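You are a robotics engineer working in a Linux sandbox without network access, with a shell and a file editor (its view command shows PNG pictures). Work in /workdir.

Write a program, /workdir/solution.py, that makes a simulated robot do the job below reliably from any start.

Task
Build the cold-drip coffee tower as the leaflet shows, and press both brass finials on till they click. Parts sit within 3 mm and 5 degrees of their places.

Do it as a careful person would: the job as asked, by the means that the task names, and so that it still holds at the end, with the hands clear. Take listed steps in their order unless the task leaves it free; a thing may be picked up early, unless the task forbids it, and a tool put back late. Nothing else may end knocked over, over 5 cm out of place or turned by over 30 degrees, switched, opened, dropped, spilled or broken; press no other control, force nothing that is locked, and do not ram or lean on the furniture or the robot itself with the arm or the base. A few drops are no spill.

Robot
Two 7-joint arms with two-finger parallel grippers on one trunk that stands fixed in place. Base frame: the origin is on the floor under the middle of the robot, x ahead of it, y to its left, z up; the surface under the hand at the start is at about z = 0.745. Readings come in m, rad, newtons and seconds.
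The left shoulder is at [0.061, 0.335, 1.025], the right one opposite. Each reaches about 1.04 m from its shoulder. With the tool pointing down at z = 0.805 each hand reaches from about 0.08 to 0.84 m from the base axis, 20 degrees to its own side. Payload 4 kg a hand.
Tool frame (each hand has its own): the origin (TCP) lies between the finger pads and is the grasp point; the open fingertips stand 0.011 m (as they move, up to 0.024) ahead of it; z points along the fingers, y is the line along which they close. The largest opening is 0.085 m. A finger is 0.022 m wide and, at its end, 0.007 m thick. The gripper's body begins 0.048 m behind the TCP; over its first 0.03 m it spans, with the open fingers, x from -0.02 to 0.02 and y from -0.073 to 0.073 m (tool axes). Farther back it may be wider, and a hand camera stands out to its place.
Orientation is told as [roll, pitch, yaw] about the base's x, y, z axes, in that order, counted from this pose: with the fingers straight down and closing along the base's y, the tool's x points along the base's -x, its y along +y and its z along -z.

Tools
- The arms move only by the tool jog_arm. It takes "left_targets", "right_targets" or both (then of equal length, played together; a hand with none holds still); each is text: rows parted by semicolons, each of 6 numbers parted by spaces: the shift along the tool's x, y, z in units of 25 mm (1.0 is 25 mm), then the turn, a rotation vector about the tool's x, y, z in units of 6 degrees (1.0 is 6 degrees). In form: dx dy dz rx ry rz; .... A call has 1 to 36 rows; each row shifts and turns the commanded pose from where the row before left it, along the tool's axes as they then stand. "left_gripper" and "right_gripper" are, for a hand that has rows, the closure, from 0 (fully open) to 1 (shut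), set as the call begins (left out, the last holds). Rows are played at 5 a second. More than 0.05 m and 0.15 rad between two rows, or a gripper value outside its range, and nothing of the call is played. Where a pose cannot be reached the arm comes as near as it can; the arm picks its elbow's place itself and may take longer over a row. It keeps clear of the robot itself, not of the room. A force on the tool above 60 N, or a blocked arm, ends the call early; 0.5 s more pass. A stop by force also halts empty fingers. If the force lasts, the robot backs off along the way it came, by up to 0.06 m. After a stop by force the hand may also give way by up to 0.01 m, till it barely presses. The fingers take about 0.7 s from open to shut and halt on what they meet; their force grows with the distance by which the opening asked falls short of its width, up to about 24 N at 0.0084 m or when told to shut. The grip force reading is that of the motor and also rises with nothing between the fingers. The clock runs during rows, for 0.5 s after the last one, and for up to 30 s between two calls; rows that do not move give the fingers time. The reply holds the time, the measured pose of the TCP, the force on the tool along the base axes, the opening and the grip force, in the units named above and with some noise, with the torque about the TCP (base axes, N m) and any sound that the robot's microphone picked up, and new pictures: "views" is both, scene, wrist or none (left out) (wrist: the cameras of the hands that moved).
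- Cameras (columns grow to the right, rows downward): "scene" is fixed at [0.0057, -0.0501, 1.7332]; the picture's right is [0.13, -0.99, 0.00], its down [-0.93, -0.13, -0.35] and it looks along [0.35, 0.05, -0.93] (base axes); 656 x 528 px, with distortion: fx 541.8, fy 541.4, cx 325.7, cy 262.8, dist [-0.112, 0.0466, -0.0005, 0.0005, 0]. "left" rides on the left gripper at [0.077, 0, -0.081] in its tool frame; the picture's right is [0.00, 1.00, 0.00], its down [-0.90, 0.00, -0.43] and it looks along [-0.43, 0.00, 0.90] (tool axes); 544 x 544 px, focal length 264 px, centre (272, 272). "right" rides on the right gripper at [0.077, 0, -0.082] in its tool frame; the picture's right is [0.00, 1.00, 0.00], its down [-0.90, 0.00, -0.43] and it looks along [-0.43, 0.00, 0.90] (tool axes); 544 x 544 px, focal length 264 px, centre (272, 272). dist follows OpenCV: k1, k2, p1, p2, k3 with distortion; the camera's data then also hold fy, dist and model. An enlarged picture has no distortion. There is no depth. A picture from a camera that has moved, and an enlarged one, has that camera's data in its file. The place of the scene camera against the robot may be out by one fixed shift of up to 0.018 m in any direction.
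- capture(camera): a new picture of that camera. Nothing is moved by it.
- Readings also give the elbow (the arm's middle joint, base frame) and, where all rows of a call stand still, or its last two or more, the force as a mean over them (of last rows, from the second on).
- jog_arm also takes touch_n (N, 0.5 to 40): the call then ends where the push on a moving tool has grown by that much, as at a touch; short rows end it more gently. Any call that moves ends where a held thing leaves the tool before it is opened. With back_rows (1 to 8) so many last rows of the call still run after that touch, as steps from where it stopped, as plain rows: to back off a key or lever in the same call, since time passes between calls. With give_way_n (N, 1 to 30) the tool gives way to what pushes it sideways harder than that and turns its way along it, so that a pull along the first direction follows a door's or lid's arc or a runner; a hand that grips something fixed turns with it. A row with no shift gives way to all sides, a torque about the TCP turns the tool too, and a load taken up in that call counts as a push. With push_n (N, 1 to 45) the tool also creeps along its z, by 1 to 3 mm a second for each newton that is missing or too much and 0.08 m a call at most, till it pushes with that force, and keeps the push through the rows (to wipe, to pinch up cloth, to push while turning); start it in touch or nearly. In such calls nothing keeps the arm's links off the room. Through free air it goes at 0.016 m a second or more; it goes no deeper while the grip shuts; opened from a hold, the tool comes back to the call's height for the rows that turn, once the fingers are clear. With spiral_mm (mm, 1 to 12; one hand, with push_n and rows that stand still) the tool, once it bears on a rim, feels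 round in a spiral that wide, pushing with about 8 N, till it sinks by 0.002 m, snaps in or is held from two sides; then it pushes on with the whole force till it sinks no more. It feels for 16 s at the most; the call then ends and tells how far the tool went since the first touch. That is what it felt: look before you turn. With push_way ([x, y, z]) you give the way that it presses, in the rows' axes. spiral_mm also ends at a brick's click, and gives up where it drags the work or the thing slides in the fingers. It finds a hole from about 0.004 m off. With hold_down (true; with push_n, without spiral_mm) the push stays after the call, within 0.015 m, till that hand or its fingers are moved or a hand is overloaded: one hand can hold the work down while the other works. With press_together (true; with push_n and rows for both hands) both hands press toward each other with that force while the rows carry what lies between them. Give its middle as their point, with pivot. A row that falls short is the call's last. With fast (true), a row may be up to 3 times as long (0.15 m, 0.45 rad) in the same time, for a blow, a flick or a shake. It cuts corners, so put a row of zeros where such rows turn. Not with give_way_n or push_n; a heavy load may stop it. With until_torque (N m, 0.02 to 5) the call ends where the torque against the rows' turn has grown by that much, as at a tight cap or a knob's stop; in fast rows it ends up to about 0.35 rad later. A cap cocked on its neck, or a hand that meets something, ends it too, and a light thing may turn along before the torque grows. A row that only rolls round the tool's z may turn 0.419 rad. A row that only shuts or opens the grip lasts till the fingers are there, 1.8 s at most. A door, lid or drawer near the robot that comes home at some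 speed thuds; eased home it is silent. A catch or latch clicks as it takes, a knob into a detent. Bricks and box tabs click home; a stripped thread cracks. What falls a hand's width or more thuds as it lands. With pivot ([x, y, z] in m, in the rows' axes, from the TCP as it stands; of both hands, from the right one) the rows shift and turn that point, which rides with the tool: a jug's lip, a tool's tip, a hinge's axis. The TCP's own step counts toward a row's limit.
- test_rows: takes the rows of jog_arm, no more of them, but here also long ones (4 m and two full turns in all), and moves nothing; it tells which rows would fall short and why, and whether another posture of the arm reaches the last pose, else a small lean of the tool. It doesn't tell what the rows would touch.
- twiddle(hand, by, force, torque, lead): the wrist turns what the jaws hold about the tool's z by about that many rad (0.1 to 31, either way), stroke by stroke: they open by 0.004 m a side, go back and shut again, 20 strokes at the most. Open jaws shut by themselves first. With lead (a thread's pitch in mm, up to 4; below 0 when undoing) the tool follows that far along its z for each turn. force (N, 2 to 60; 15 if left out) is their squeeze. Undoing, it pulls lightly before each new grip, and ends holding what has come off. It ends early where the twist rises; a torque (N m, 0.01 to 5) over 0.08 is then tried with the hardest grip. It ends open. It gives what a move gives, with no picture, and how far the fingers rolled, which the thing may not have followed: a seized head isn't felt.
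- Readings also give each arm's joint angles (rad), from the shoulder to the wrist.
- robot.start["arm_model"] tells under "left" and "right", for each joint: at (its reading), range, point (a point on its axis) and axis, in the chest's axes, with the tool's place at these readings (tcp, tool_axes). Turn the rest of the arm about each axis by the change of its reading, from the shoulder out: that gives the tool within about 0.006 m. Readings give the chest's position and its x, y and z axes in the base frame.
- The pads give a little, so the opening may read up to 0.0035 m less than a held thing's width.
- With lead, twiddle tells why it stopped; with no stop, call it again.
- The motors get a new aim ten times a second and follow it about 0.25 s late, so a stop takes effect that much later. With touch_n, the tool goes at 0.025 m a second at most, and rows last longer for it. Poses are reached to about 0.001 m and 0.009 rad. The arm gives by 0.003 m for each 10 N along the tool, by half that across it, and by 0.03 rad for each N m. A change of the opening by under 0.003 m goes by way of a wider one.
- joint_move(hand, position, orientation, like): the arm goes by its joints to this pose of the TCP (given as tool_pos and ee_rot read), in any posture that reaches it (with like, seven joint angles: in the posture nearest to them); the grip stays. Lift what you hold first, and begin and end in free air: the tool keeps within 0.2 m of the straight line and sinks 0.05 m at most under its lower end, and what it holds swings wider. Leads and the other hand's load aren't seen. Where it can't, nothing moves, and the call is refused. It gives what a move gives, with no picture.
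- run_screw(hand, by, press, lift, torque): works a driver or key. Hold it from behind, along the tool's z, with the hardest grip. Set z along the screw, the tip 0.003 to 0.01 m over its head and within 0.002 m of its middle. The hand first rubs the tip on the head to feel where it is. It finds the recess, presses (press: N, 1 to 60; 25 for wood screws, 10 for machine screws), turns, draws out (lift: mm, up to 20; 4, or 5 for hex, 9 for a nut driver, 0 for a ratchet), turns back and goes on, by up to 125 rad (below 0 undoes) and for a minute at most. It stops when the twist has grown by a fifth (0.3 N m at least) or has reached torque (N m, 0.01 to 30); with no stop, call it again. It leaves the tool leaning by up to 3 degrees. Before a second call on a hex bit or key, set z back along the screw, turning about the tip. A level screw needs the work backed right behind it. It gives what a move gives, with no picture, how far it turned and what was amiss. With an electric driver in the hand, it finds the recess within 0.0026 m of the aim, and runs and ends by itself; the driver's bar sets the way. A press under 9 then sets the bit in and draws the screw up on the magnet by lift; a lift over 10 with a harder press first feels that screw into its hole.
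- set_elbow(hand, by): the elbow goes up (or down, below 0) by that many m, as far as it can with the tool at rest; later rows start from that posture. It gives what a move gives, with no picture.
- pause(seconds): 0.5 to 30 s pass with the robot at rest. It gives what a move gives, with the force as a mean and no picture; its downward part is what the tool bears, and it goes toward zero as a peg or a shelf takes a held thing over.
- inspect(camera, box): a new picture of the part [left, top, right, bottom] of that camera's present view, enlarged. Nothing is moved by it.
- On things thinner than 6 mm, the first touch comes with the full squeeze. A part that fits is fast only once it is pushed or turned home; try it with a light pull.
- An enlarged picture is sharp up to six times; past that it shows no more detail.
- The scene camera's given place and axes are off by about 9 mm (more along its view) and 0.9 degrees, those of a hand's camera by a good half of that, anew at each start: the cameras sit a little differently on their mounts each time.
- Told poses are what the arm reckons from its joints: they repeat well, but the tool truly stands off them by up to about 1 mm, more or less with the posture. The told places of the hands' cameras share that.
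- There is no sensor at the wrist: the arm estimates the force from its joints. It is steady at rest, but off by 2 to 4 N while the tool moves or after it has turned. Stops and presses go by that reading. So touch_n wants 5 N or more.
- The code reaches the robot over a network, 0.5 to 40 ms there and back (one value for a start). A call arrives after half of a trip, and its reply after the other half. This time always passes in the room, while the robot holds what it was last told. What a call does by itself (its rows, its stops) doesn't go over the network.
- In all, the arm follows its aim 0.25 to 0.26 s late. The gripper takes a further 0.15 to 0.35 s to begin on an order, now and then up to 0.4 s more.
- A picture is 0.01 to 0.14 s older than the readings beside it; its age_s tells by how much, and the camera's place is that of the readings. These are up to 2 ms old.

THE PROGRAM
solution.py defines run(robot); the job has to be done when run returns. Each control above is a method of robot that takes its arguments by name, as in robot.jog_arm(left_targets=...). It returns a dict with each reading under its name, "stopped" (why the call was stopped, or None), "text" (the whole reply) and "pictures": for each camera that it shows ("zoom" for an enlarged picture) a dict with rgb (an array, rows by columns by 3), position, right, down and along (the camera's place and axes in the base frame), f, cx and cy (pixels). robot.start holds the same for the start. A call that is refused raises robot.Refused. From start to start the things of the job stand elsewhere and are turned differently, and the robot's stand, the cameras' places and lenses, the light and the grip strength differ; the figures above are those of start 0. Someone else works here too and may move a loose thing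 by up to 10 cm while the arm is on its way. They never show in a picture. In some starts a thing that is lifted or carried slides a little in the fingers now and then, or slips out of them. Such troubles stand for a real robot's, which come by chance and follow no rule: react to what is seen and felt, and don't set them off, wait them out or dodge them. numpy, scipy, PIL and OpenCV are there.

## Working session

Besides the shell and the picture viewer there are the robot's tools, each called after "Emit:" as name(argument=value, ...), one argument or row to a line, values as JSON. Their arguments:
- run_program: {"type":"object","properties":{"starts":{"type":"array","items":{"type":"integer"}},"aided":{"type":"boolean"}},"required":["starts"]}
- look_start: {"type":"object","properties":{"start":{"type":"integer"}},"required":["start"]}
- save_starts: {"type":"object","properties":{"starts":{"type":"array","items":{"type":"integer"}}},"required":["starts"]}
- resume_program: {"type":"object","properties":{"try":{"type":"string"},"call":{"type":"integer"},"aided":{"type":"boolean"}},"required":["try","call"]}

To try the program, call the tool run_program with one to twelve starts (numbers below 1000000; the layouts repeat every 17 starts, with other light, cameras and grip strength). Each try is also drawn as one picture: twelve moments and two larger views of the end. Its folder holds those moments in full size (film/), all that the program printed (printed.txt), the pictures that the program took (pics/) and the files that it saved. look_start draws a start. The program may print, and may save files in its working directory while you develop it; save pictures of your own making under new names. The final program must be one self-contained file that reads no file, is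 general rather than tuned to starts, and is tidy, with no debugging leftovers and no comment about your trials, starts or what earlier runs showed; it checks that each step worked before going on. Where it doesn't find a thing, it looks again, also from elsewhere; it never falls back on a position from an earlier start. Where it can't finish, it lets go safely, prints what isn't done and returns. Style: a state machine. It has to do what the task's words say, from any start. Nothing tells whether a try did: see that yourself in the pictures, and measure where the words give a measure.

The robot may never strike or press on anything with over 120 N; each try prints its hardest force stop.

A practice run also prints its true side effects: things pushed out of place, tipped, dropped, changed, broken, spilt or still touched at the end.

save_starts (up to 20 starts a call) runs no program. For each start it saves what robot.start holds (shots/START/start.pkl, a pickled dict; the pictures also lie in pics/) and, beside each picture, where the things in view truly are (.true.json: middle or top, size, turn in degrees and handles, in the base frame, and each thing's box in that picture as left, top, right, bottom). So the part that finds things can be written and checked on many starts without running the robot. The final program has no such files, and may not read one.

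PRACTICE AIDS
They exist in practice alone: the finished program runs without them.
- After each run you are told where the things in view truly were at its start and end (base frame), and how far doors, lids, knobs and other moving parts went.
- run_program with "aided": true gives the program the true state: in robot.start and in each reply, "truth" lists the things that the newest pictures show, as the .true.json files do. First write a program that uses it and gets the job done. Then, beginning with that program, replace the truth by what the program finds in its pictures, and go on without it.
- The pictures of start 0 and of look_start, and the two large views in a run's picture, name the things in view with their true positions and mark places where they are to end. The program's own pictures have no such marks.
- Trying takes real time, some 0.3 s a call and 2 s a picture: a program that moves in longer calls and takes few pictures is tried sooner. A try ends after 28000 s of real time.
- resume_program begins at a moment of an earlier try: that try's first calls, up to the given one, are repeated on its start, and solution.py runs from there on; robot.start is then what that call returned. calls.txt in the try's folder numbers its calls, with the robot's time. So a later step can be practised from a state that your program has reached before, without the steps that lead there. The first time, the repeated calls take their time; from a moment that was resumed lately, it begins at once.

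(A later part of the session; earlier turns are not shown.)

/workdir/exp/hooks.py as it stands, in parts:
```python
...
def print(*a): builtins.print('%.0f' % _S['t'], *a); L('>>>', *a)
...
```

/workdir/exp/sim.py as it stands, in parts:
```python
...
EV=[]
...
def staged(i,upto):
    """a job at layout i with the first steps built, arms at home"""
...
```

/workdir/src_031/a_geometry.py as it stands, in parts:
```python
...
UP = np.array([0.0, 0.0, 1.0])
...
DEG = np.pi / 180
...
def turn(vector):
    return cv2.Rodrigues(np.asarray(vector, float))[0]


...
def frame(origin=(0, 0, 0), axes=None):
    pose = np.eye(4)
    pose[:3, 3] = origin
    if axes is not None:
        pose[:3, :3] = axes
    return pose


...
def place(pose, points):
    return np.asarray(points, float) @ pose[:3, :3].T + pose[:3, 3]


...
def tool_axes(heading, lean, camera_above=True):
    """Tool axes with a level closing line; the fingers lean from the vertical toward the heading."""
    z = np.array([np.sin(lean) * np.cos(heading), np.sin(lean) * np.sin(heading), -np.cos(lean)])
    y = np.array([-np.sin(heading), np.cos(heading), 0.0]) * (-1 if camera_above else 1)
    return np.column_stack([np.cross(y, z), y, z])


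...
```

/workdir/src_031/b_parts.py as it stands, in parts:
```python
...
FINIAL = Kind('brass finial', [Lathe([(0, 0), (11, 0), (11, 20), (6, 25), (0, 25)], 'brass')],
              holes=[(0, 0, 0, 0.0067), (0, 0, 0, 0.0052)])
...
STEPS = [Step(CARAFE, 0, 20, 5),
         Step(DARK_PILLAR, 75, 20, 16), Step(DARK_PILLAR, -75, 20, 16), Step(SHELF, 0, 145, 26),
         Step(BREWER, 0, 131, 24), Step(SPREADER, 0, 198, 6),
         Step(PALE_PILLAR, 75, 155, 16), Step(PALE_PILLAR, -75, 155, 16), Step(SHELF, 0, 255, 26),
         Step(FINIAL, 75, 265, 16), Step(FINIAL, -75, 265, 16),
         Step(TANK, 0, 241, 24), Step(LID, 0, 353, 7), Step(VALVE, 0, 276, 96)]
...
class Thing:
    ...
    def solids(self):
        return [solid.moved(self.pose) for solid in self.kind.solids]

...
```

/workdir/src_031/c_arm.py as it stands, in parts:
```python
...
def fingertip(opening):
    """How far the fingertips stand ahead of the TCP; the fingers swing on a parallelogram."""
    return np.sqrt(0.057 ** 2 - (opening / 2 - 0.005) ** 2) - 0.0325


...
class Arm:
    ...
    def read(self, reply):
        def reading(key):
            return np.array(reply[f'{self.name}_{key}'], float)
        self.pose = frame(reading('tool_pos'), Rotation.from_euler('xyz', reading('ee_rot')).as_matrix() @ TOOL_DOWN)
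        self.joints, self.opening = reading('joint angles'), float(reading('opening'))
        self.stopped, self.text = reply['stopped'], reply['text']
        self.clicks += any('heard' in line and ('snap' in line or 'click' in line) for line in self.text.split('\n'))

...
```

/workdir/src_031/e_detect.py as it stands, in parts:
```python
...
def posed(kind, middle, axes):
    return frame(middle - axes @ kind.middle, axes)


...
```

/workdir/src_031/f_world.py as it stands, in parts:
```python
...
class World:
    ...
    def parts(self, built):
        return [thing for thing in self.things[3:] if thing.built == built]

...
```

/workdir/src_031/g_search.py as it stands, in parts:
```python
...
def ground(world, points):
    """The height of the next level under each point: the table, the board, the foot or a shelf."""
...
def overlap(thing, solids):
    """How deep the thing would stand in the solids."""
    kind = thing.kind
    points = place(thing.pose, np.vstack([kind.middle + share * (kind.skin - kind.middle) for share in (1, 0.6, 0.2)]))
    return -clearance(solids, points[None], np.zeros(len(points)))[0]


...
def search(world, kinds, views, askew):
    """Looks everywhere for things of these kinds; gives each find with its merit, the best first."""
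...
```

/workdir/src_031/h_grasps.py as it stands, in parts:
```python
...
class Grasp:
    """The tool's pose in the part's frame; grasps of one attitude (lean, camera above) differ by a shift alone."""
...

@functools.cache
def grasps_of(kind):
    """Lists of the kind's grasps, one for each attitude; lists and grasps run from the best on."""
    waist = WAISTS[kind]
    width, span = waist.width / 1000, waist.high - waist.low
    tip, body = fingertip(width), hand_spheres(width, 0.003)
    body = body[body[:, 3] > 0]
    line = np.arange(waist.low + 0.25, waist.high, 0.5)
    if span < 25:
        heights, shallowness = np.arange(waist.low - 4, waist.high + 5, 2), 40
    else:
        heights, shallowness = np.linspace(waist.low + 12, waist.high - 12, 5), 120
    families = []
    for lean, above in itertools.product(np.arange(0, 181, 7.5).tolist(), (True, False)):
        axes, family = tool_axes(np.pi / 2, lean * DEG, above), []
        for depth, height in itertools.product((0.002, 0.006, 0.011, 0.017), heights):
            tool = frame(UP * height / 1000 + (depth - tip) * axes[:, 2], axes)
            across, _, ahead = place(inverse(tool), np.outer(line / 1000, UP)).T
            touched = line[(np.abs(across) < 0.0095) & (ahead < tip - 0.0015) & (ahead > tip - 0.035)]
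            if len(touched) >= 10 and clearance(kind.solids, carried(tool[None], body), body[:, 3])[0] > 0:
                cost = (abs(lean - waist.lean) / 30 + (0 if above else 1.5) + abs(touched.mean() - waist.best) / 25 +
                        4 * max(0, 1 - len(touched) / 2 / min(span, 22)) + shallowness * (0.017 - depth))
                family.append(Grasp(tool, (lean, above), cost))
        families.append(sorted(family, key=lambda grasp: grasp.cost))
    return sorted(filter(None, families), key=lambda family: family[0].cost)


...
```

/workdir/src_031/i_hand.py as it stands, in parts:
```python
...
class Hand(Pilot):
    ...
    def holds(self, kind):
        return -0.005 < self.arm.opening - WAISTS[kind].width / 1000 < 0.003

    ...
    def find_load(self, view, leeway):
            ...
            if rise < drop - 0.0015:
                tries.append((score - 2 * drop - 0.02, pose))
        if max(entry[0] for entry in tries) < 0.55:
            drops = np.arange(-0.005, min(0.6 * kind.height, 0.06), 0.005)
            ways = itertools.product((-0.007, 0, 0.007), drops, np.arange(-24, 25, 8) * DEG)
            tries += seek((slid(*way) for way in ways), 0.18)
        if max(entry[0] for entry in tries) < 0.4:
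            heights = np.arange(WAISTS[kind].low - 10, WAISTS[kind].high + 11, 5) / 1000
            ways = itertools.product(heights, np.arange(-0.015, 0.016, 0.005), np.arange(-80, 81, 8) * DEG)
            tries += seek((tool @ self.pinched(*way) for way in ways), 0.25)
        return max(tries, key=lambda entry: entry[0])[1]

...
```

Emit:
run_program(
  starts=[132,133,134,135,136,137,138,139,140,141],
)

```text
start 132: the program ran to its end; ended at 1119 s after 573 calls; force stops 0; side effects: none; picture: runs/031_start132/film.png
truly, at the start (base frame, m): carafe middle [0.319, 0.202, 0.807], turned -99.0 degrees; long dark pillar middle [0.49, 0.145, 0.832], turned -90.0 degrees; short pale pillar middle [0.49, -0.235, 0.82], turned -90.0 degrees; tower shelf middle [0.285, 0.05, 0.774], turned -90.0 degrees; long dark pillar middle [0.49, 0.085, 0.832], turned -90.0 degrees; short pale pillar middle [0.49, -0.295, 0.82], turned -90.0 degrees; tower shelf middle [0.285, -0.2, 0.774], turned -90.0 degrees; short brew cylinder middle [0.364, 0.301, 0.782], turned -176.0 degrees; drip spreader middle [0.434, 0.075, 0.77], turned -169.0 degrees; tall water tank middle [0.384, -0.3, 0.816], turned -113.0 degrees; tank lid middle [0.395, -0.439, 0.762], turned 44.0 degrees; drip valve rod middle [0.285, -0.365, 0.816], turned -90.0 degrees; brass finial middle [0.571, -0.147, 0.757], turned -65.0 degrees; brass finial middle [0.552, -0.34, 0.757], turned -98.0 degrees; drip tower leaflet middle [0.699, 0.089, 0.878], turned -83.0 degrees; slate foot middle [0.445, -0.075, 0.775], turned -90.0 degrees
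truly, at the end (base frame, m): carafe middle [0.446, -0.075, 0.827], turned -39.0 degrees; long dark pillar middle [0.445, -0.15, 0.852], turned -105.0 degrees; short pale pillar middle [0.446, -0.15, 0.975], turned -120.0 degrees; tower shelf middle [0.446, -0.075, 0.907], turned -90.0 degrees; long dark pillar middle [0.445, 0.0, 0.852], turned 120.0 degrees; short pale pillar middle [0.445, 0.0, 0.975], turned 136.0 degrees; tower shelf middle [0.445, -0.075, 1.017], turned -90.0 degrees; short brew cylinder middle [0.445, -0.075, 0.925], turned -11.0 degrees; drip spreader middle [0.445, -0.075, 0.968], turned -49.0 degrees; tall water tank middle [0.446, -0.076, 1.057], turned -113.0 degrees; tank lid middle [0.445, -0.075, 1.119], turned -165.0 degrees; drip valve rod middle [0.445, -0.075, 1.09], turned 180.0 degrees; brass finial middle [0.446, -0.15, 1.035], turned -80.0 degrees; brass finial middle [0.445, 0.0, 1.035], turned 82.0 degrees
The tower is built and both finials clicked.

start 133: the program ran to its end; ended at 1030 s after 550 calls; force stops 0; side effects: none; picture: runs/031_start133/film.png
truly, at the start (base frame, m): carafe middle [0.486, 0.296, 0.807], turned 113.0 degrees; long dark pillar middle [0.49, 0.195, 0.832], turned -90.0 degrees; short pale pillar middle [0.49, -0.185, 0.82], turned -90.0 degrees; tower shelf middle [0.285, 0.1, 0.774], turned -90.0 degrees; long dark pillar middle [0.49, 0.135, 0.832], turned -90.0 degrees; short pale pillar middle [0.49, -0.245, 0.82], turned -90.0 degrees; tower shelf middle [0.285, -0.15, 0.774], turned -90.0 degrees; short brew cylinder middle [0.272, 0.261, 0.794], turned -131.0 degrees; drip spreader middle [0.416, 0.164, 0.77], turned 116.0 degrees; tall water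 tank middle [0.389, -0.327, 0.816], turned 68.0 degrees; tank lid middle [0.582, -0.233, 0.754], turned 104.0 degrees; drip valve rod middle [0.285, -0.315, 0.816], turned -90.0 degrees; brass finial middle [0.557, -0.041, 0.757], turned -117.0 degrees; brass finial middle [0.252, -0.302, 0.769], turned 88.0 degrees; slate foot middle [0.445, -0.025, 0.775], turned -90.0 degrees; drip tower leaflet middle [0.68, 0.256, 0.878], turned -84.0 degrees
truly, at the end (base frame, m): carafe middle [0.445, -0.025, 0.827], turned -112.0 degrees; long dark pillar middle [0.445, -0.1, 0.852], turned 135.0 degrees; short pale pillar middle [0.445, -0.1, 0.975], turned -105.0 degrees; tower shelf middle [0.445, -0.025, 0.907], turned -90.0 degrees; long dark pillar middle [0.445, 0.05, 0.852], turned 135.0 degrees; short pale pillar middle [0.445, 0.05, 0.975], turned 135.0 degrees; tower shelf middle [0.446, -0.026, 1.017], turned -90.0 degrees; short brew cylinder middle [0.445, -0.026, 0.925], turned -131.0 degrees; drip spreader middle [0.445, -0.026, 0.968], turned -4.0 degrees; tall water tank middle [0.446, -0.026, 1.057], turned 83.0 degrees; tank lid middle [0.446, -0.025, 1.119], turned 59.0 degrees; drip valve rod middle [0.446, -0.025, 1.09], turned -150.0 degrees; brass finial middle [0.445, 0.05, 1.035], turned -162.0 degrees; brass finial middle [0.445, -0.1, 1.035], turned -1.0 degrees; drip tower leaflet middle [0.68, 0.256, 0.878], turned -84.0 degrees
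The tower is built and both finials clicked.

start 134: the program ran to its end; ended at 996 s after 526 calls; force stops 0; side effects: none; picture: runs/031_start134/film.png
truly, at the start (base frame, m): carafe middle [0.376, 0.22, 0.807], turned 152.0 degrees; long dark pillar middle [0.59, 0.145, 0.832], turned -90.0 degrees; short pale pillar middle [0.59, -0.235, 0.82], turned -90.0 degrees; tower shelf middle [0.385, 0.05, 0.774], turned -90.0 degrees; long dark pillar middle [0.59, 0.085, 0.832], turned -90.0 degrees; short pale pillar middle [0.59, -0.295, 0.82], turned -90.0 degrees; tower shelf middle [0.385, -0.2, 0.774], turned -90.0 degrees; short brew cylinder middle [0.607, 0.23, 0.794], turned -121.0 degrees; drip spreader middle [0.47, 0.121, 0.77], turned 10.0 degrees; tall water tank middle [0.525, -0.47, 0.804], turned -174.0 degrees; tank lid middle [0.466, -0.358, 0.766], turned 89.0 degrees; drip valve rod middle [0.385, -0.365, 0.816], turned -90.0 degrees; brass finial middle [0.676, -0.225, 0.757], turned -159.0 degrees; brass finial middle [0.394, -0.404, 0.769], turned 143.0 degrees; slate foot middle [0.545, -0.075, 0.775], turned -90.0 degrees; drip tower leaflet middle [0.792, 0.164, 0.878], turned -92.0 degrees
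truly, at the end (base frame, m): carafe middle [0.545, -0.075, 0.827], turned 3.0 degrees; long dark pillar middle [0.545, -0.15, 0.852], turned -105.0 degrees; short pale pillar middle [0.546, -0.15, 0.975], turned -120.0 degrees; tower shelf middle [0.546, -0.075, 0.907], turned -90.0 degrees; long dark pillar middle [0.545, 0.0, 0.852], turned 165.0 degrees; short pale pillar middle [0.545, 0.0, 0.975], turned 150.0 degrees; tower shelf middle [0.546, -0.075, 1.017], turned 90.0 degrees; short brew cylinder middle [0.546, -0.076, 0.925], turned -122.0 degrees; drip spreader middle [0.545, -0.077, 0.968], turned -79.0 degrees; tall water tank middle [0.546, -0.074, 1.057], turned -39.0 degrees; tank lid middle [0.545, -0.075, 1.119], turned -106.0 degrees; drip valve rod middle [0.545, -0.075, 1.09], turned 46.0 degrees; brass finial middle [0.545, 0.0, 1.035], turned 157.0 degrees; brass finial middle [0.546, -0.15, 1.035], turned 113.0 degrees
The tower is built and both finials clicked.

start 135: the program ran to its end; ended at 1233 s after 688 calls; force stops 0; side effects: none; picture: runs/031_start135/film.png
truly, at the start (base frame, m): carafe middle [0.28, 0.324, 0.807], turned -154.0 degrees; long dark pillar middle [0.49, 0.245, 0.832], turned -90.0 degrees; short pale pillar middle [0.49, -0.135, 0.82], turned -90.0 degrees; tower shelf middle [0.285, 0.15, 0.774], turned -90.0 degrees; long dark pillar middle [0.49, 0.185, 0.832], turned -90.0 degrees; short pale pillar middle [0.49, -0.195, 0.82], turned -90.0 degrees; tower shelf middle [0.285, -0.1, 0.774], turned -90.0 degrees; short brew cylinder middle [0.423, 0.44, 0.77], turned -1.0 degrees; drip spreader middle [0.503, 0.363, 0.77], turned 102.0 degrees; tall water tank middle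 [0.38, -0.453, 0.775], turned 5.0 degrees; tank lid middle [0.306, -0.344, 0.761], turned -56.0 degrees; brass finial middle [0.213, -0.208, 0.756], turned -95.0 degrees; brass finial middle [0.353, -0.091, 0.769], turned 174.0 degrees; drip tower leaflet middle [0.689, 0.242, 0.878], turned -95.0 degrees; slate foot middle [0.445, 0.025, 0.775], turned -90.0 degrees; beige parts board middle [0.385, 0.025, 0.8], turned -90.0 degrees
truly, at the end (base frame, m): carafe middle [0.446, 0.026, 0.827], turned -20.0 degrees; long dark pillar middle [0.445, -0.05, 0.852], turned 1.0 degrees; short pale pillar middle [0.445, -0.049, 0.975], turned -120.0 degrees; tower shelf middle [0.445, 0.025, 0.907], turned -90.0 degrees; long dark pillar middle [0.445, 0.1, 0.852], turned 90.0 degrees; short pale pillar middle [0.445, 0.1, 0.975], turned -104.0 degrees; tower shelf middle [0.446, 0.025, 1.017], turned -90.0 degrees; short brew cylinder middle [0.445, 0.025, 0.925], turned -3.0 degrees; drip spreader middle [0.445, 0.025, 0.968], turned -32.0 degrees; tall water tank middle [0.446, 0.026, 1.057], turned 161.0 degrees; tank lid middle [0.445, 0.025, 1.119], turned 135.0 degrees; drip valve rod middle [0.444, 0.025, 1.09], turned -150.0 degrees; brass finial middle [0.445, -0.049, 1.035], turned -161.0 degrees; brass finial middle [0.445, 0.1, 1.035], turned 83.0 degrees; drip tower leaflet middle [0.689, 0.242, 0.878], turned -95.0 degrees
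The short brew cylinder is not in its place.
The tower is built and both finials clicked.

start 136: the program ran to its end; ended at 1602 s after 968 calls; force stops 0; side effects: none; picture: runs/031_start136/film.png
truly, at the start (base frame, m): carafe middle [0.507, 0.274, 0.807], turned 99.0 degrees; long dark pillar middle [0.49, 0.195, 0.832], turned -90.0 degrees; short pale pillar middle [0.49, -0.185, 0.82], turned -90.0 degrees; tower shelf middle [0.285, 0.1, 0.774], turned -90.0 degrees; long dark pillar middle [0.49, 0.135, 0.832], turned -90.0 degrees; short pale pillar middle [0.49, -0.245, 0.82], turned -90.0 degrees; tower shelf middle [0.285, -0.15, 0.774], turned -90.0 degrees; short brew cylinder middle [0.365, 0.334, 0.782], turned -126.0 degrees; drip spreader middle [0.371, 0.22, 0.77], turned -117.0 degrees; tall water tank middle [0.559, -0.095, 0.804], turned -85.0 degrees; tank lid middle [0.436, -0.343, 0.766], turned -31.0 degrees; drip valve rod middle [0.285, -0.315, 0.816], turned -90.0 degrees; brass finial middle [0.551, -0.257, 0.757], turned -1.0 degrees; brass finial middle [0.567, -0.297, 0.757], turned 166.0 degrees; drip tower leaflet middle [0.715, 0.208, 0.878], turned -79.0 degrees; slate foot middle [0.445, -0.025, 0.775], turned -90.0 degrees
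truly, at the end (base frame, m): carafe middle [0.445, -0.025, 0.827], turned -125.0 degrees; long dark pillar middle [0.445, -0.1, 0.852], turned -90.0 degrees; short pale pillar middle [0.445, -0.1, 0.975], turned -122.0 degrees; tower shelf middle [0.446, -0.025, 0.907], turned -90.0 degrees; long dark pillar middle [0.445, 0.05, 0.852], turned 134.0 degrees; short pale pillar middle [0.445, 0.05, 0.975], turned -76.0 degrees; tower shelf middle [0.446, -0.025, 1.017], turned -90.0 degrees; short brew cylinder middle [0.446, -0.024, 0.925], turned 24.0 degrees; drip spreader middle [0.445, -0.025, 0.968], turned 49.0 degrees; tall water tank middle [0.559, -0.095, 0.804], turned -85.0 degrees; tank lid middle [0.436, -0.343, 0.766], turned -31.0 degrees; drip valve rod middle [0.285, -0.315, 0.816], turned -90.0 degrees; brass finial middle [0.548, -0.322, 0.756], turned 6.0 degrees; brass finial middle [0.445, 0.05, 1.035], turned 150.0 degrees; drip tower leaflet middle [0.715, 0.208, 0.878], turned -79.0 degrees
Setback: the right arm was stopped on its way: stopped in row 6 (right hand): the held thing left the tool; the commanded pose is now the measured one
Setback: no grasp reaches the brass finial
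Setback: no grasp reaches the brass finial
Setback: no grasp reaches the brass finial
Setback: no grasp reaches the brass finial
Setback: no grasp reaches the brass finial
Setback: no grasp reaches the brass finial
Setback: no grasp reaches the brass finial
Setback: no grasp reaches the brass finial
Not done: brass finial, tall water tank, tank lid, drip valve rod

start 137: the program ran to its end; ended at 966 s after 526 calls; force stops 0; side effects: none; picture: runs/031_start137/film.png
truly, at the start (base frame, m): carafe middle [0.553, 0.333, 0.807], turned -131.0 degrees; long dark pillar middle [0.54, 0.245, 0.832], turned -90.0 degrees; short pale pillar middle [0.54, -0.135, 0.82], turned -90.0 degrees; tower shelf middle [0.335, 0.15, 0.774], turned -90.0 degrees; long dark pillar middle [0.54, 0.185, 0.832], turned -90.0 degrees; short pale pillar middle [0.54, -0.195, 0.82], turned -90.0 degrees; tower shelf middle [0.335, -0.1, 0.774], turned -90.0 degrees; short brew cylinder middle [0.38, 0.445, 0.77], turned 5.0 degrees; drip spreader middle [0.486, 0.194, 0.77], turned -7.0 degrees; tall water tank middle [0.404, -0.365, 0.804], turned -114.0 degrees; tank lid middle [0.579, -0.355, 0.754], turned 124.0 degrees; drip valve rod middle [0.335, -0.265, 0.816], turned -90.0 degrees; brass finial middle [0.421, -0.143, 0.769], turned 142.0 degrees; brass finial middle [0.3, -0.288, 0.769], turned 173.0 degrees; slate foot middle [0.495, 0.025, 0.775], turned -90.0 degrees; beige parts board middle [0.435, 0.025, 0.8], turned -90.0 degrees
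truly, at the end (base frame, m): carafe middle [0.495, 0.026, 0.827], turned 5.0 degrees; long dark pillar middle [0.495, -0.049, 0.852], turned 30.0 degrees; short pale pillar middle [0.495, -0.049, 0.975], turned -119.0 degrees; tower shelf middle [0.496, 0.026, 1.017], turned -90.0 degrees; long dark pillar middle [0.495, 0.1, 0.852], turned 150.0 degrees; short pale pillar middle [0.495, 0.1, 0.975], turned -120.0 degrees; tower shelf middle [0.495, 0.026, 0.907], turned -90.0 degrees; short brew cylinder middle [0.496, 0.025, 0.925], turned 176.0 degrees; drip spreader middle [0.496, 0.026, 0.968], turned -158.0 degrees; tall water tank middle [0.496, 0.026, 1.057], turned 66.0 degrees; tank lid middle [0.496, 0.025, 1.119], turned -115.0 degrees; drip valve rod middle [0.495, 0.024, 1.09], turned 60.0 degrees; brass finial middle [0.496, 0.1, 1.035], turned 96.0 degrees; brass finial middle [0.495, -0.049, 1.035], turned 73.0 degrees
The tower is built and both finials clicked.

start 138: the program ran to its end; ended at 1056 s after 590 calls; force stops 0; side effects: none; picture: runs/031_start138/film.png
truly, at the start (base frame, m): carafe middle [0.442, 0.279, 0.807], turned -66.0 degrees; long dark pillar middle [0.49, 0.195, 0.832], turned -90.0 degrees; short pale pillar middle [0.49, -0.185, 0.82], turned -90.0 degrees; tower shelf middle [0.285, 0.1, 0.774], turned -90.0 degrees; long dark pillar middle [0.49, 0.135, 0.832], turned -90.0 degrees; short pale pillar middle [0.49, -0.245, 0.82], turned -90.0 degrees; tower shelf middle [0.285, -0.15, 0.774], turned -90.0 degrees; short brew cylinder middle [0.318, 0.274, 0.794], turned 160.0 degrees; drip spreader middle [0.411, 0.169, 0.77], turned -63.0 degrees; tall water tank middle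 [0.416, -0.276, 0.816], turned -151.0 degrees; tank lid middle [0.589, -0.309, 0.754], turned -91.0 degrees; drip valve rod middle [0.285, -0.315, 0.816], turned -90.0 degrees; brass finial middle [0.213, -0.142, 0.756], turned -92.0 degrees; brass finial middle [0.358, -0.187, 0.769], turned -152.0 degrees; slate foot middle [0.445, -0.025, 0.775], turned -90.0 degrees; beige parts board middle [0.385, -0.025, 0.8], turned -90.0 degrees
truly, at the end (base frame, m): carafe middle [0.446, -0.025, 0.827], turned 69.0 degrees; long dark pillar middle [0.445, -0.1, 0.852], turned 135.0 degrees; short pale pillar middle [0.445, 0.051, 0.975], turned -90.0 degrees; tower shelf middle [0.445, -0.025, 0.907], turned -90.0 degrees; long dark pillar middle [0.445, 0.051, 0.852], turned 120.0 degrees; short pale pillar middle [0.445, -0.1, 0.975], turned -135.0 degrees; tower shelf middle [0.444, -0.025, 1.017], turned -90.0 degrees; short brew cylinder middle [0.445, -0.025, 0.925], turned -110.0 degrees; drip spreader middle [0.445, -0.025, 0.968], turned 162.0 degrees; tall water tank middle [0.444, -0.025, 1.057], turned -132.0 degrees; tank lid middle [0.444, -0.024, 1.119], turned -7.0 degrees; drip valve rod middle [0.444, -0.023, 1.09], turned -145.0 degrees; brass finial middle [0.445, -0.1, 1.035], turned 91.0 degrees; brass finial middle [0.445, 0.051, 1.035], turned 114.0 degrees; drip tower leaflet middle [0.706, 0.178, 0.878], turned -104.0 degrees
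The tower is built and both finials clicked.

start 139: the program ran to its end; ended at 995 s after 527 calls; force stops 0; side effects: none; picture: runs/031_start139/film.png
truly, at the start (base frame, m): carafe middle [0.466, 0.408, 0.775], turned 7.0 degrees; long dark pillar middle [0.49, 0.195, 0.832], turned -90.0 degrees; short pale pillar middle [0.49, -0.185, 0.82], turned -90.0 degrees; tower shelf middle [0.285, 0.1, 0.774], turned -90.0 degrees; long dark pillar middle [0.49, 0.135, 0.832], turned -90.0 degrees; short pale pillar middle [0.49, -0.245, 0.82], turned -90.0 degrees; tower shelf middle [0.285, -0.15, 0.774], turned -90.0 degrees; short brew cylinder middle [0.286, 0.243, 0.794], turned 110.0 degrees; drip spreader middle [0.416, 0.197, 0.77], turned 76.0 degrees; tall water tank middle [0.573, -0.153, 0.804], turned 124.0 degrees; tank lid middle [0.282, -0.415, 0.754], turned 142.0 degrees; drip valve rod middle [0.285, -0.315, 0.816], turned -90.0 degrees; brass finial middle [0.39, -0.395, 0.757], turned 9.0 degrees; brass finial middle [0.343, -0.235, 0.769], turned 12.0 degrees; slate foot middle [0.445, -0.025, 0.775], turned -90.0 degrees; beige parts board middle [0.385, -0.025, 0.8], turned -90.0 degrees
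truly, at the end (base frame, m): carafe middle [0.445, -0.024, 0.827], turned -38.0 degrees; long dark pillar middle [0.445, -0.1, 0.852], turned -105.0 degrees; short pale pillar middle [0.445, -0.1, 0.975], turned -75.0 degrees; tower shelf middle [0.446, -0.024, 0.907], turned -90.0 degrees; long dark pillar middle [0.445, 0.05, 0.852], turned 135.0 degrees; short pale pillar middle [0.445, 0.05, 0.975], turned -75.0 degrees; tower shelf middle [0.445, -0.024, 1.017], turned -90.0 degrees; short brew cylinder middle [0.445, -0.024, 0.925], turned 110.0 degrees; drip spreader middle [0.446, -0.025, 0.968], turned -104.0 degrees; tall water tank middle [0.445, -0.024, 1.057], turned 124.0 degrees; tank lid middle [0.445, -0.024, 1.119], turned 98.0 degrees; drip valve rod middle [0.445, -0.025, 1.09], turned -180.0 degrees; brass finial middle [0.445, 0.05, 1.035], turned 24.0 degrees; brass finial middle [0.445, -0.1, 1.035], turned -34.0 degrees
The tower is built and both finials clicked.

start 140: the program ran to its end; ended at 1031 s after 562 calls; force stops 0; side effects: none; picture: runs/031_start140/film.png
truly, at the start (base frame, m): carafe middle [0.714, 0.335, 0.807], turned -117.0 degrees; long dark pillar middle [0.74, 0.245, 0.832], turned -90.0 degrees; short pale pillar middle [0.74, -0.135, 0.82], turned -90.0 degrees; tower shelf middle [0.535, 0.15, 0.774], turned -90.0 degrees; long dark pillar middle [0.74, 0.185, 0.832], turned -90.0 degrees; short pale pillar middle [0.74, -0.195, 0.82], turned -90.0 degrees; tower shelf middle [0.535, -0.1, 0.774], turned -90.0 degrees; short brew cylinder middle [0.621, 0.263, 0.794], turned -158.0 degrees; drip spreader middle [0.688, 0.42, 0.758], turned 76.0 degrees; tall water tank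 middle [0.809, -0.148, 0.804], turned 104.0 degrees; tank lid middle [0.6, -0.275, 0.766], turned 18.0 degrees; drip valve rod middle [0.535, -0.265, 0.816], turned -90.0 degrees; brass finial middle [0.493, -0.339, 0.757], turned 31.0 degrees; brass finial middle [0.713, -0.237, 0.769], turned 28.0 degrees; beige parts board middle [0.635, 0.025, 0.8], turned -90.0 degrees; slate foot middle [0.695, 0.025, 0.775], turned -90.0 degrees
truly, at the end (base frame, m): carafe middle [0.695, 0.025, 0.827], turned -36.0 degrees; long dark pillar middle [0.696, -0.05, 0.852], turned 0.0 degrees; short pale pillar middle [0.695, -0.049, 0.975], turned -60.0 degrees; tower shelf middle [0.696, 0.025, 1.017], turned -90.0 degrees; long dark pillar middle [0.695, 0.1, 0.852], turned 150.0 degrees; short pale pillar middle [0.695, 0.1, 0.975], turned -75.0 degrees; tower shelf middle [0.695, 0.026, 0.907], turned -90.0 degrees; short brew cylinder middle [0.695, 0.025, 0.925], turned 67.0 degrees; drip spreader middle [0.695, 0.024, 0.968], turned 72.0 degrees; tall water tank middle [0.696, 0.025, 1.057], turned 34.0 degrees; tank lid middle [0.696, 0.024, 1.119], turned -93.0 degrees; drip valve rod middle [0.696, 0.024, 1.09], turned 32.0 degrees; brass finial middle [0.695, 0.1, 1.035], turned -2.0 degrees; brass finial middle [0.695, -0.049, 1.035], turned -46.0 degrees
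Setback: the left arm was stopped on its way: stopped in row 1 (left hand): the held thing left the tool; the commanded pose is now the measured one
The tower is built and both finials clicked.

start 141: the program ran to its end; ended at 1226 s after 705 calls; force stops 0; side effects: none; picture: runs/031_start141/film.png
truly, at the start (base frame, m): carafe middle [0.376, 0.311, 0.795], turned -39.0 degrees; long dark pillar middle [0.49, 0.145, 0.832], turned -90.0 degrees; short pale pillar middle [0.49, -0.235, 0.82], turned -90.0 degrees; tower shelf middle [0.285, 0.05, 0.774], turned -90.0 degrees; long dark pillar middle [0.49, 0.085, 0.832], turned -90.0 degrees; short pale pillar middle [0.49, -0.295, 0.82], turned -90.0 degrees; tower shelf middle [0.285, -0.2, 0.774], turned -90.0 degrees; short brew cylinder middle [0.31, 0.212, 0.794], turned -68.0 degrees; drip spreader middle [0.408, 0.145, 0.77], turned -9.0 degrees; tall water tank middle [0.56, -0.14, 0.804], turned 161.0 degrees; tank lid middle [0.31, -0.447, 0.761], turned -85.0 degrees; drip valve rod middle [0.285, -0.365, 0.816], turned -90.0 degrees; brass finial middle [0.378, -0.439, 0.757], turned 133.0 degrees; brass finial middle [0.48, -0.446, 0.757], turned -121.0 degrees; drip tower leaflet middle [0.673, 0.206, 0.878], turned -84.0 degrees; slate foot middle [0.445, -0.075, 0.775], turned -90.0 degrees
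truly, at the end (base frame, m): carafe middle [0.446, -0.074, 0.827], turned 58.0 degrees; long dark pillar middle [0.445, -0.15, 0.852], turned -105.0 degrees; short pale pillar middle [0.445, -0.149, 0.975], turned -121.0 degrees; tower shelf middle [0.446, -0.075, 0.907], turned -90.0 degrees; long dark pillar middle [0.445, 0.0, 0.852], turned 135.0 degrees; short pale pillar middle [0.445, 0.001, 0.975], turned 180.0 degrees; tower shelf middle [0.445, -0.074, 1.017], turned -90.0 degrees; short brew cylinder middle [0.445, -0.074, 0.925], turned -68.0 degrees; drip spreader middle [0.445, -0.074, 0.968], turned -54.0 degrees; tall water tank middle [0.445, -0.073, 1.057], turned 146.0 degrees; tank lid middle [0.445, -0.074, 1.119], turned 92.0 degrees; drip valve rod middle [0.445, -0.074, 1.09], turned -135.0 degrees; brass finial middle [0.445, -0.149, 1.035], turned -2.0 degrees; brass finial middle [0.445, 0.001, 1.035], turned -121.0 degrees; drip tower leaflet middle [0.673, 0.206, 0.878], turned -84.0 degrees
Setback: the carafe is no longer where it was
The tower is built and both finials clicked.
```

```bash
cd /workdir && python3 exp/final_dev.py 031 && python3 - <<'E'
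import cv2,glob,numpy as np
fs=sorted(glob.glob('runs/031_start136/pics/*zoom.png'),key=lambda f:int(f.split('/')[-1].split('_')[0]))
print(len(fs))
sel=fs[-4:]
fs=sorted(glob.glob('runs/031_start135/pics/*zoom.png'),key=lambda f:int(f.split('/')[-1].split('_')[0]))
sel+=fs[45:59]
ims=[cv2.resize(cv2.imread(f),(270,270),interpolation=cv2.INTER_AREA) for f in sel]
for im,f in zip(ims,sel): cv2.putText(im,f.split('/')[-1][:3],(5,20),0,0.7,(0,0,255),2)
cv2.imwrite('/tmp/m.png',np.vstack([np.hstack(ims[i:i+6]) for i in range(0,18,6)]))
E
sed -n 60,120p exp/sim.py; grep -n "FINIAL\b" src/b_parts.py src/e_detect.py | head; grep -n -A3 "^RESTS\|^STEADY" src/*.py | cut -c1-170
```

```text
195
        s.world=s.given
        for h in s.hands: h.world=s.world
        s.table_views(0)
        for h in s.hands: s.tour(h,[(s.world.foot.middle(),*w) for w in FOOT_VIEWS],0.15)
        return s.plan
    def seat(s):
        t=s.transfer
        if t.hand.arm.aim[2,3]-t.leave[2,3]<t.goal.depth+HOVER+0.02: EV.append('low hover '+t.thing.kind.name)
        return Job.seat(s)
    def lower(s,seated,*a):
        s.transfer.hand.arm.move([seated]); return 0.0
    def survey(s,v=()): return s.plan
    def confirm(s,v): return True
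    def press(s,c): return s.release
    def plan(s):
        t0=time.time(); r=Job.plan(s); t=s.transfer
        if s.step and r!=s.finish:
            s.hands[0].arm.robot.width=WAISTS[t.thing.kind].width/1000
            line='%s %s %s %.1f %s>%s %s t%.0f'%(t.thing.kind.name.split()[-1],t.hand.arm.name[0],t.grasp.attitude,t.cost,desc(t.take),desc(t.leave),'' if s.bearers else 'DETOUR tilt %.0f'%np.degrees(angle_between(t.goal.pose[:3,2],UP)),time.time()-t0)
            if s.verbose: print('  ',line)
            elif t.cost>7 or not s.bearers or s.attempts[s.step]>1: EV.append(line)
        return r
    def run(s):
        state=s.wake
        while state:
            s.now=getattr(state,'func',state).__name__
            try: state=state()
            except Setback as e: EV.append('SETBACK %s'%e); return
def simulate(i,verbose=False,change=None):
    global JOB
    rb=Fake(i); JOB=SimJob(rb); JOB.given=true_world(truth(i)); JOB.verbose=verbose
    for t in JOB.given.things[:3]: t.built=False
    if change: change(JOB.given)
    EV.clear(); t0=time.time(); JOB.run()
    print('layout',i,'robot %.0f s'%rb.t,'calls',rb.calls,'cpu %.0f'%(time.time()-t0),'parts',len(JOB.given.things)-3)
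    for e in EV: print('    ',e)
if __name__=='__main__':
    for i in map(int,sys.argv[1:]): simulate(i,len(sys.argv)==2)
def staged(i,upto):
    """a job at layout i with the first steps built, arms at home"""
    global JOB
    rb=Fake(i); JOB=j=SimJob(rb); j.world=true_world(truth(i)); j.now='x'
    for t in j.world.things[:3]: t.built=False
    for h in j.hands: h.world=j.world; h.arm.swing(HOME_JOINTS)
    for st in STEPS[:upto]:
        t=[t for t in j.world.parts(False) if t.kind is st.kind][0]; t.pose=j.berth(st).pose; t.built=True; j.done[st]=t
    return j
def restaged(run, i, layout):
    """a sim job in the world of a saved shot"""
    global JOB
    S=Shots(run); rb=Fake(layout); JOB=j=SimJob(rb); j.world=S.world(i); j.now='x'
    for h in j.hands: h.world=j.world; h.arm.swing(HOME_JOINTS)
    for st in STEPS:
        t=[t for t in j.world.parts(True) if t.kind is st.kind and np.linalg.norm(t.pose[:3,3]-j.berth(st).pose[:3,3])<0.003]
        if t: j.done[st]=t[0]
    return j,S
src/b_parts.py:103:FINIAL = Kind('brass finial', [Lathe([(0, 0), (11, 0), (11, 20), (6, 25), (0, 25)], 'brass')],
src/b_parts.py:116:FIRM = (BOARD, FOOT, DARK_PILLAR, PALE_PILLAR, FINIAL)
src/b_parts.py:120:         SPREADER: (0, 141, 180), FINIAL: (0, 90, 180), TANK: (0, 90, 180), LID: (0, 90, 180), VALVE: (86.5,)}
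src/b_parts.py:122:                SPREADER: (0,), FINIAL: (0, 90), TANK: (90, 180), LID: (0, 90), VALVE: (86.5,)}
src/b_parts.py:142:         Step(FINIAL, 75, 265, 16), Step(FINIAL, -75, 265, 16),
src/b_parts.py:119:RESTS = {CARAFE: (0, 90, 180), DARK_PILLAR: (0, 90), PALE_PILLAR: (0, 90), SHELF: (0,), BREWER: (0, 47, 90, 180),
src/b_parts.py-120-         SPREADER: (0, 141, 180), FINIAL: (0, 90, 180), TANK: (0, 90, 180), LID: (0, 90, 180), VALVE: (86.5,)}
src/b_parts.py:121:STEADY_RESTS = {CARAFE: (0, 90), DARK_PILLAR: (0, 90), PALE_PILLAR: (0, 90), SHELF: (0,), BREWER: (90, 180),
src/b_parts.py-122-                SPREADER: (0,), FINIAL: (0, 90), TANK: (90, 180), LID: (0, 90), VALVE: (86.5,)}
src/b_parts.py-123-# Where the board's pegs, supports and stand hold parts, in the board's frame.
src/b_parts.py-124-STOCK = [(DARK_PILLAR, (0.105, 0.16, 0.012)), (DARK_PILLAR, (0.105, 0.22, 0.012)),
```

View /tmp/m.png

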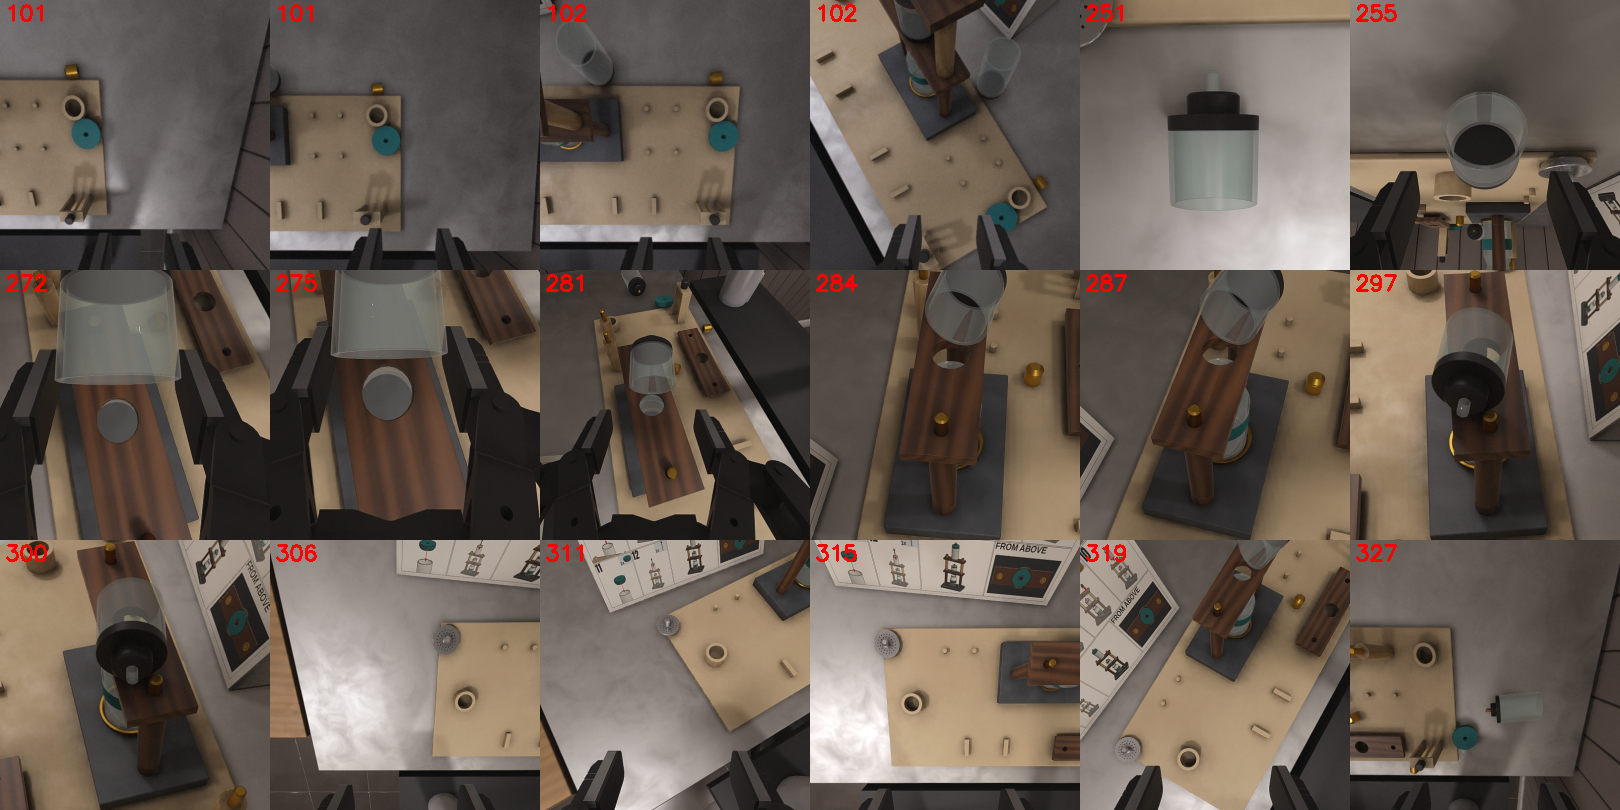

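```bash
cd /workdir && python3 - <<'E'
import glob,re
for f in sorted(glob.glob('runs/0[23]*/log.txt')):
    L=open(f).read().split('\n')
    for i,l in enumerate(L):
        m=re.search(r'PLAN \d+ (short brew cylinder|carafe|tall water tank) \[([^\]]*)\] (\w+) (\([^)]*\)) cost \S+ (\S+) (\S+)',l)
        if m and any('tilt 90/9' in x or 'tilt 90/8' in x for x in L[i+1:i+4] if 'confirm' in x):
            g=next((x for x in L[i+1:i+9] if 'gauge' in x),None)
            if g:
                slides=sum(1 for x in L if 'gauge' in x and abs(float(re.search(r'slid \[([^\]]*)\]',x).group(1).split()[2]))>4)+sum('left the tool' in x and 'STOP' in x for x in L)
                print(f.split('/')[1],m.group(1)[-6:],m.group(4),m.group(5),re.search(r'slid (\[[^\]]*\] \S+)',g).group(1),g[g.rfind('tilt'):],'other slides',slides)
E
grep -n -A3 "^BREWER\|^FINIAL\|^BOARD" src/b_parts.py | cut -c1-150; grep -n -B1 -A8 "^def tool_axes" src/*.py | cut -d- -f3- | cut -c1-130
```

```text
020_start20 carafe (52.5, True) -83/37 [-0.7 -0.1  0.1] 0.2 tilt 0/1 other slides 0
021_start25 linder (52.5, True) -70/37 [-0.2 -0.2  0.2] 0.3 tilt 0/0 other slides 2
021_start27 carafe (52.5, True) -86/37 [-0.7 -0.5  0.6] 0.4 tilt 0/1 other slides 0
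021_start27 r tank (90.0, False) 88/0 [1.  1.1 1.7] 0.4 tilt 1/0 other slides 0
022_start43 r tank (82.5, True) 157/7 [0.5 0.4 0.4] 0.4 tilt 0/0 other slides 1
022_start67 linder (52.5, True) -90/37 [-0.1 -0.  -1.5] 3.1 tilt 3/3 other slides 1
023_start29 linder (45.0, True) -85/44 [-0.1  1.3 -0.2] 0.2 tilt 0/0 other slides 1
023_start37 carafe (60.0, True) 96/30 [ 0.3 -0.4  0.3] 0.2 tilt 0/1 other slides 0
023_start37 carafe (52.5, True) -83/37 [ 0.3 -0.4  0.3] 0.2 tilt 0/1 other slides 0
024_start42 linder (52.5, True) -70/37 [-0.9  0.3 -0.2] 0.2 tilt 0/0 other slides 0
024_start44 carafe (52.5, True) -86/37 [-0.5 -0.6  0.3] 0.5 tilt 0/0 other slides 0
024_start44 r tank (90.0, False) 97/0 [ 1.  -0.5  1.2] 0.4 tilt 1/0 other slides 0
026_start111 r tank (82.5, True) 157/7 [-0.1  1.1  0.8] 0.2 tilt 0/1 other slides 2
028_start111 r tank (82.5, True) 157/7 [ 2.3  5.2 -6.5] 3.8 tilt 4/8 other slides 4
029_start111 r tank (82.5, True) 157/7 [-0.2  1.4  0.5] 0.4 tilt 1/1 other slides 1
029_start115 linder (60.0, False) 35/29 [-2.2  2.3  1.2] 0.4 tilt 0/0 other slides 1
029_start23 r tank (60.0, True) -51/29 [ 1.5 -0.3  0.6] 0.3 tilt 1/1 other slides 7
029_start50 linder (52.5, True) -90/37 [-0.2  0.9  0.1] 2.3 tilt 2/3 other slides 0
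030_start120 linder (52.5, True) -85/37 [-0.3  0.   0.2] 1.6 tilt 2/51 other slides 1
030_start121 r tank (75.0, True) 56/17 [1.1 3.1 1.6] 2.4 tilt 2/3 other slides 1
030_start122 carafe (52.5, True) -83/37 [-0.5 -0.7  0.6] 0.1 tilt 0/1 other slides 0
030_start123 linder (67.5, True) -45/24 [0.7 0.1 0.2] 0.3 tilt 0/0 other slides 5
030_start125 linder (60.0, True) -20/30 [-0.5  2.6 -1.2] 5.8 tilt 6/6 other slides 2
030_start127 linder (52.5, True) -68/37 [-0.1  1.  -0.7] 0.1 tilt 1/1 other slides 0
030_start128 r tank (82.5, True) 157/6 [ 3.7 -1.9 -0.3] 3.7 tilt 4/3 other slides 0
030_start128 r tank (82.5, False) -150/12 [ 3.7 -1.9 -0.3] 3.7 tilt 4/3 other slides 0
030_start129 carafe (52.5, True) -86/37 [-0.3 -0.3 -0.2] 0.2 tilt 0/0 other slides 0
030_start129 r tank (82.5, True) 147/12 [-2.1  2.1 -0. ] 0.9 tilt 1/0 other slides 0
77:BOARD = Kind('parts board', [
78-    Slab([(-150, 150), (-350, 350), (0, 12)], 'beige'),
79-    Slab([(-112, -88), (-315, -265), (105, 110)], 'beige'),
80-    Slab([(-112, -88), (-315, -309), (12, 105)], 'beige'), Slab([(-112, -88), (-271, -265), (12, 105)], 'beige'),
--
97:BREWER = Kind('short brew cylinder', [
98-    Lathe([(0, 0), (2.5, 0), (3.8, 1.5), (3.8, 12)], 'glass'),
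99-    Lathe([(0, 12), (13, 12), (14.5, 13.5), (14.5, 24), (26, 24), (26, 32), (0, 32)], 'black'),
100-    tube(23, 26.1, 32, 74, 'glass')])
--
103:FINIAL = Kind('brass finial', [Lathe([(0, 0), (11, 0), (11, 20), (6, 25), (0, 25)], 'brass')],
104-              holes=[(0, 0, 0, 0.0067), (0, 0, 0, 0.0052)])
105-TANK = Kind('tall water tank', [
106-    Lathe([(0, 0), (2.5, 0), (3.8, 1.5), (3.8, 12)], 'brass'),

src/a_geometry.py:75:def tool_axes(heading, lean, camera_above=True):
    """Tool axes with a level closing line; the fingers lean from the vertical toward the heading."""
    z = np.array([np.sin(lean) * np.cos(heading), np.sin(lean) * np.sin(heading), -np.cos(lean)])
    y = np.array([-np.sin(heading), np.cos(heading), 0.0]) * (-1 if camera_above else 1)
    return np.column_stack([np.cross(y, z), y, z])


def angle_between(a, b):
    return float(np.arccos(np.clip(unit(a) @ unit(b), -1, 1)))
```

```bash
cd /workdir && python3 - <<'E'
p='src/h_grasps.py'; s=open(p).read()
s=s.replace('''@functools.cache
def grasps_of(kind):''','''def end_grasps(kind):
    """Families of grasps on the two ends of a part that is about as long as wide, for when it lies against an edge."""
    if kind is not FINIAL:
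        return []
    families, tip = [], fingertip(kind.height)
    for lean, above in itertools.product((-30, -15, 0, 15, 30), (True, False)):
        axes = turn((-np.pi / 2, 0, 0)) @ tool_axes(0, lean * DEG, above)
        families.append([Grasp(frame(kind.middle + (depth - tip) * axes[:, 2], axes), (lean, above, 'ends'),
                               5 + abs(lean) / 30 + 100 * (0.007 - depth)) for depth in (0.007, 0.004)])
    return families


@functools.cache
def grasps_of(kind):''')
s=s.replace("    return sorted(filter(None, families), key=lambda family: family[0].cost)\n","    return sorted(filter(None, families + end_grasps(kind)), key=lambda family: family[0].cost)\n")
s=s.replace('''"""Families of grasps on the two ends of a part that is about as long as wide, for when it lies against an edge."""''','''"""Families of grasps on a finial's two ends, by which one that lies against an edge is moved to free ground."""''')
open(p,'w').write(s)
p='src/i_hand.py'; s=open(p).read()
s=s.replace("WAISTS[kind].width / 1000 < 0.003","WAISTS[kind].width / 1000 < 0.004")
s=s.replace("np.arange(-80, 81, 8) * DEG","np.arange(-104, 105, 8) * DEG")
open(p,'w').write(s)
E
cat > /tmp/c.py <<'E'
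import sys
sys.argv,args=sys.argv[:1],sys.argv[1:]
exec(open('/workdir/exp/sim.py').read().replace("if __name__=='__main__':","if False:"))
def case(layout,local,yaw):
    j=staged(layout,10); W=j.world
    f=[t for t in W.parts(False) if t.kind is FINIAL][0]
    mid=place(W.board.pose,(*local,0)); mid[2]=ground(W,mid[None]+UP*0.02)[0]+0.011
    f.pose=posed(FINIAL,mid,turn(UP*yaw*DEG)@turn((0,np.pi/2,0)))
    ov=overlap(f,W.solids([f]))
    if ov>0.001: print('overlaps',layout,local); return
    EV.clear(); t0=time.time(); state=j.plan; j.verbose=True; print('case',layout,mid.round(3),yaw)
    while state and STEPS[10] not in j.done:
        j.now=getattr(state,'func',state).__name__
        try: state=state()
        except Setback as e: print('   SETBACK',e); break
    print('   ->',STEPS[10] in j.done,'%.0fs'%(time.time()-t0),EV,flush=True)
cases=[(0,(0.163,-0.297),96),(0,(0.163,-0.297),-84),(0,(0.1615,-0.25),90),(0,(0.1615,-0.30),-90),(6,(0.0,-0.3615),0),(6,(0.1,-0.3615),180),(2,(-0.1615,-0.2),90),(2,(-0.06,0.3615),0),(4,(0.1615,0.2),90),(12,(0.06,-0.1315),0),(12,(-0.0215,0.0),90),(5,(0.1615,0.0),90)]
for c in cases[int(args[0])::2]: case(*c)
E
export OMP_NUM_THREADS=1; (timeout 500 python3 /tmp/c.py 0 > /tmp/c0.txt 2>&1 & timeout 500 python3 /tmp/c.py 1 > /tmp/c1.txt 2>&1; wait); cat /tmp/c0.txt /tmp/c1.txt | cut -c1-200
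```

```text
case 0 [ 0.55 -0.32  0.76] 96
   SETBACK no grasp reaches the brass finial
   -> False 85s []
case 0 [ 0.55 -0.28  0.76] 90
   SETBACK no grasp reaches the brass finial
   -> False 88s []
case 6 [ 0.43 -0.44  0.76] 0
   SETBACK no grasp reaches the brass finial
   -> False 92s []
case 2 [ 0.22 -0.23  0.76] 90
   SETBACK no grasp reaches the brass finial
   -> False 86s []
case 4 [0.8  0.23 0.76] 90
   SETBACK no grasp reaches the brass finial
   -> False 98s []
case 0 [ 0.55 -0.32  0.76] -84
   SETBACK no grasp reaches the brass finial
   -> False 89s []
case 0 [ 0.55 -0.33  0.76] -90
   SETBACK no grasp reaches the brass finial
   -> False 85s []
case 6 [ 0.54 -0.44  0.76] 180
   SETBACK no grasp reaches the brass finial
   -> False 103s []
case 2 [0.33 0.34 0.76] 0
   SETBACK no grasp reaches the brass finial
   -> False 79s []
case 12 [ 0.49 -0.06  0.77] 0
   finial r (15, False, 'ends') 9.3 90/25>-119/4 DETOUR tilt 90 t70
   finial r (75.0, True) 7.5 -29/14>90/75  t5
   -> True 77s []
```

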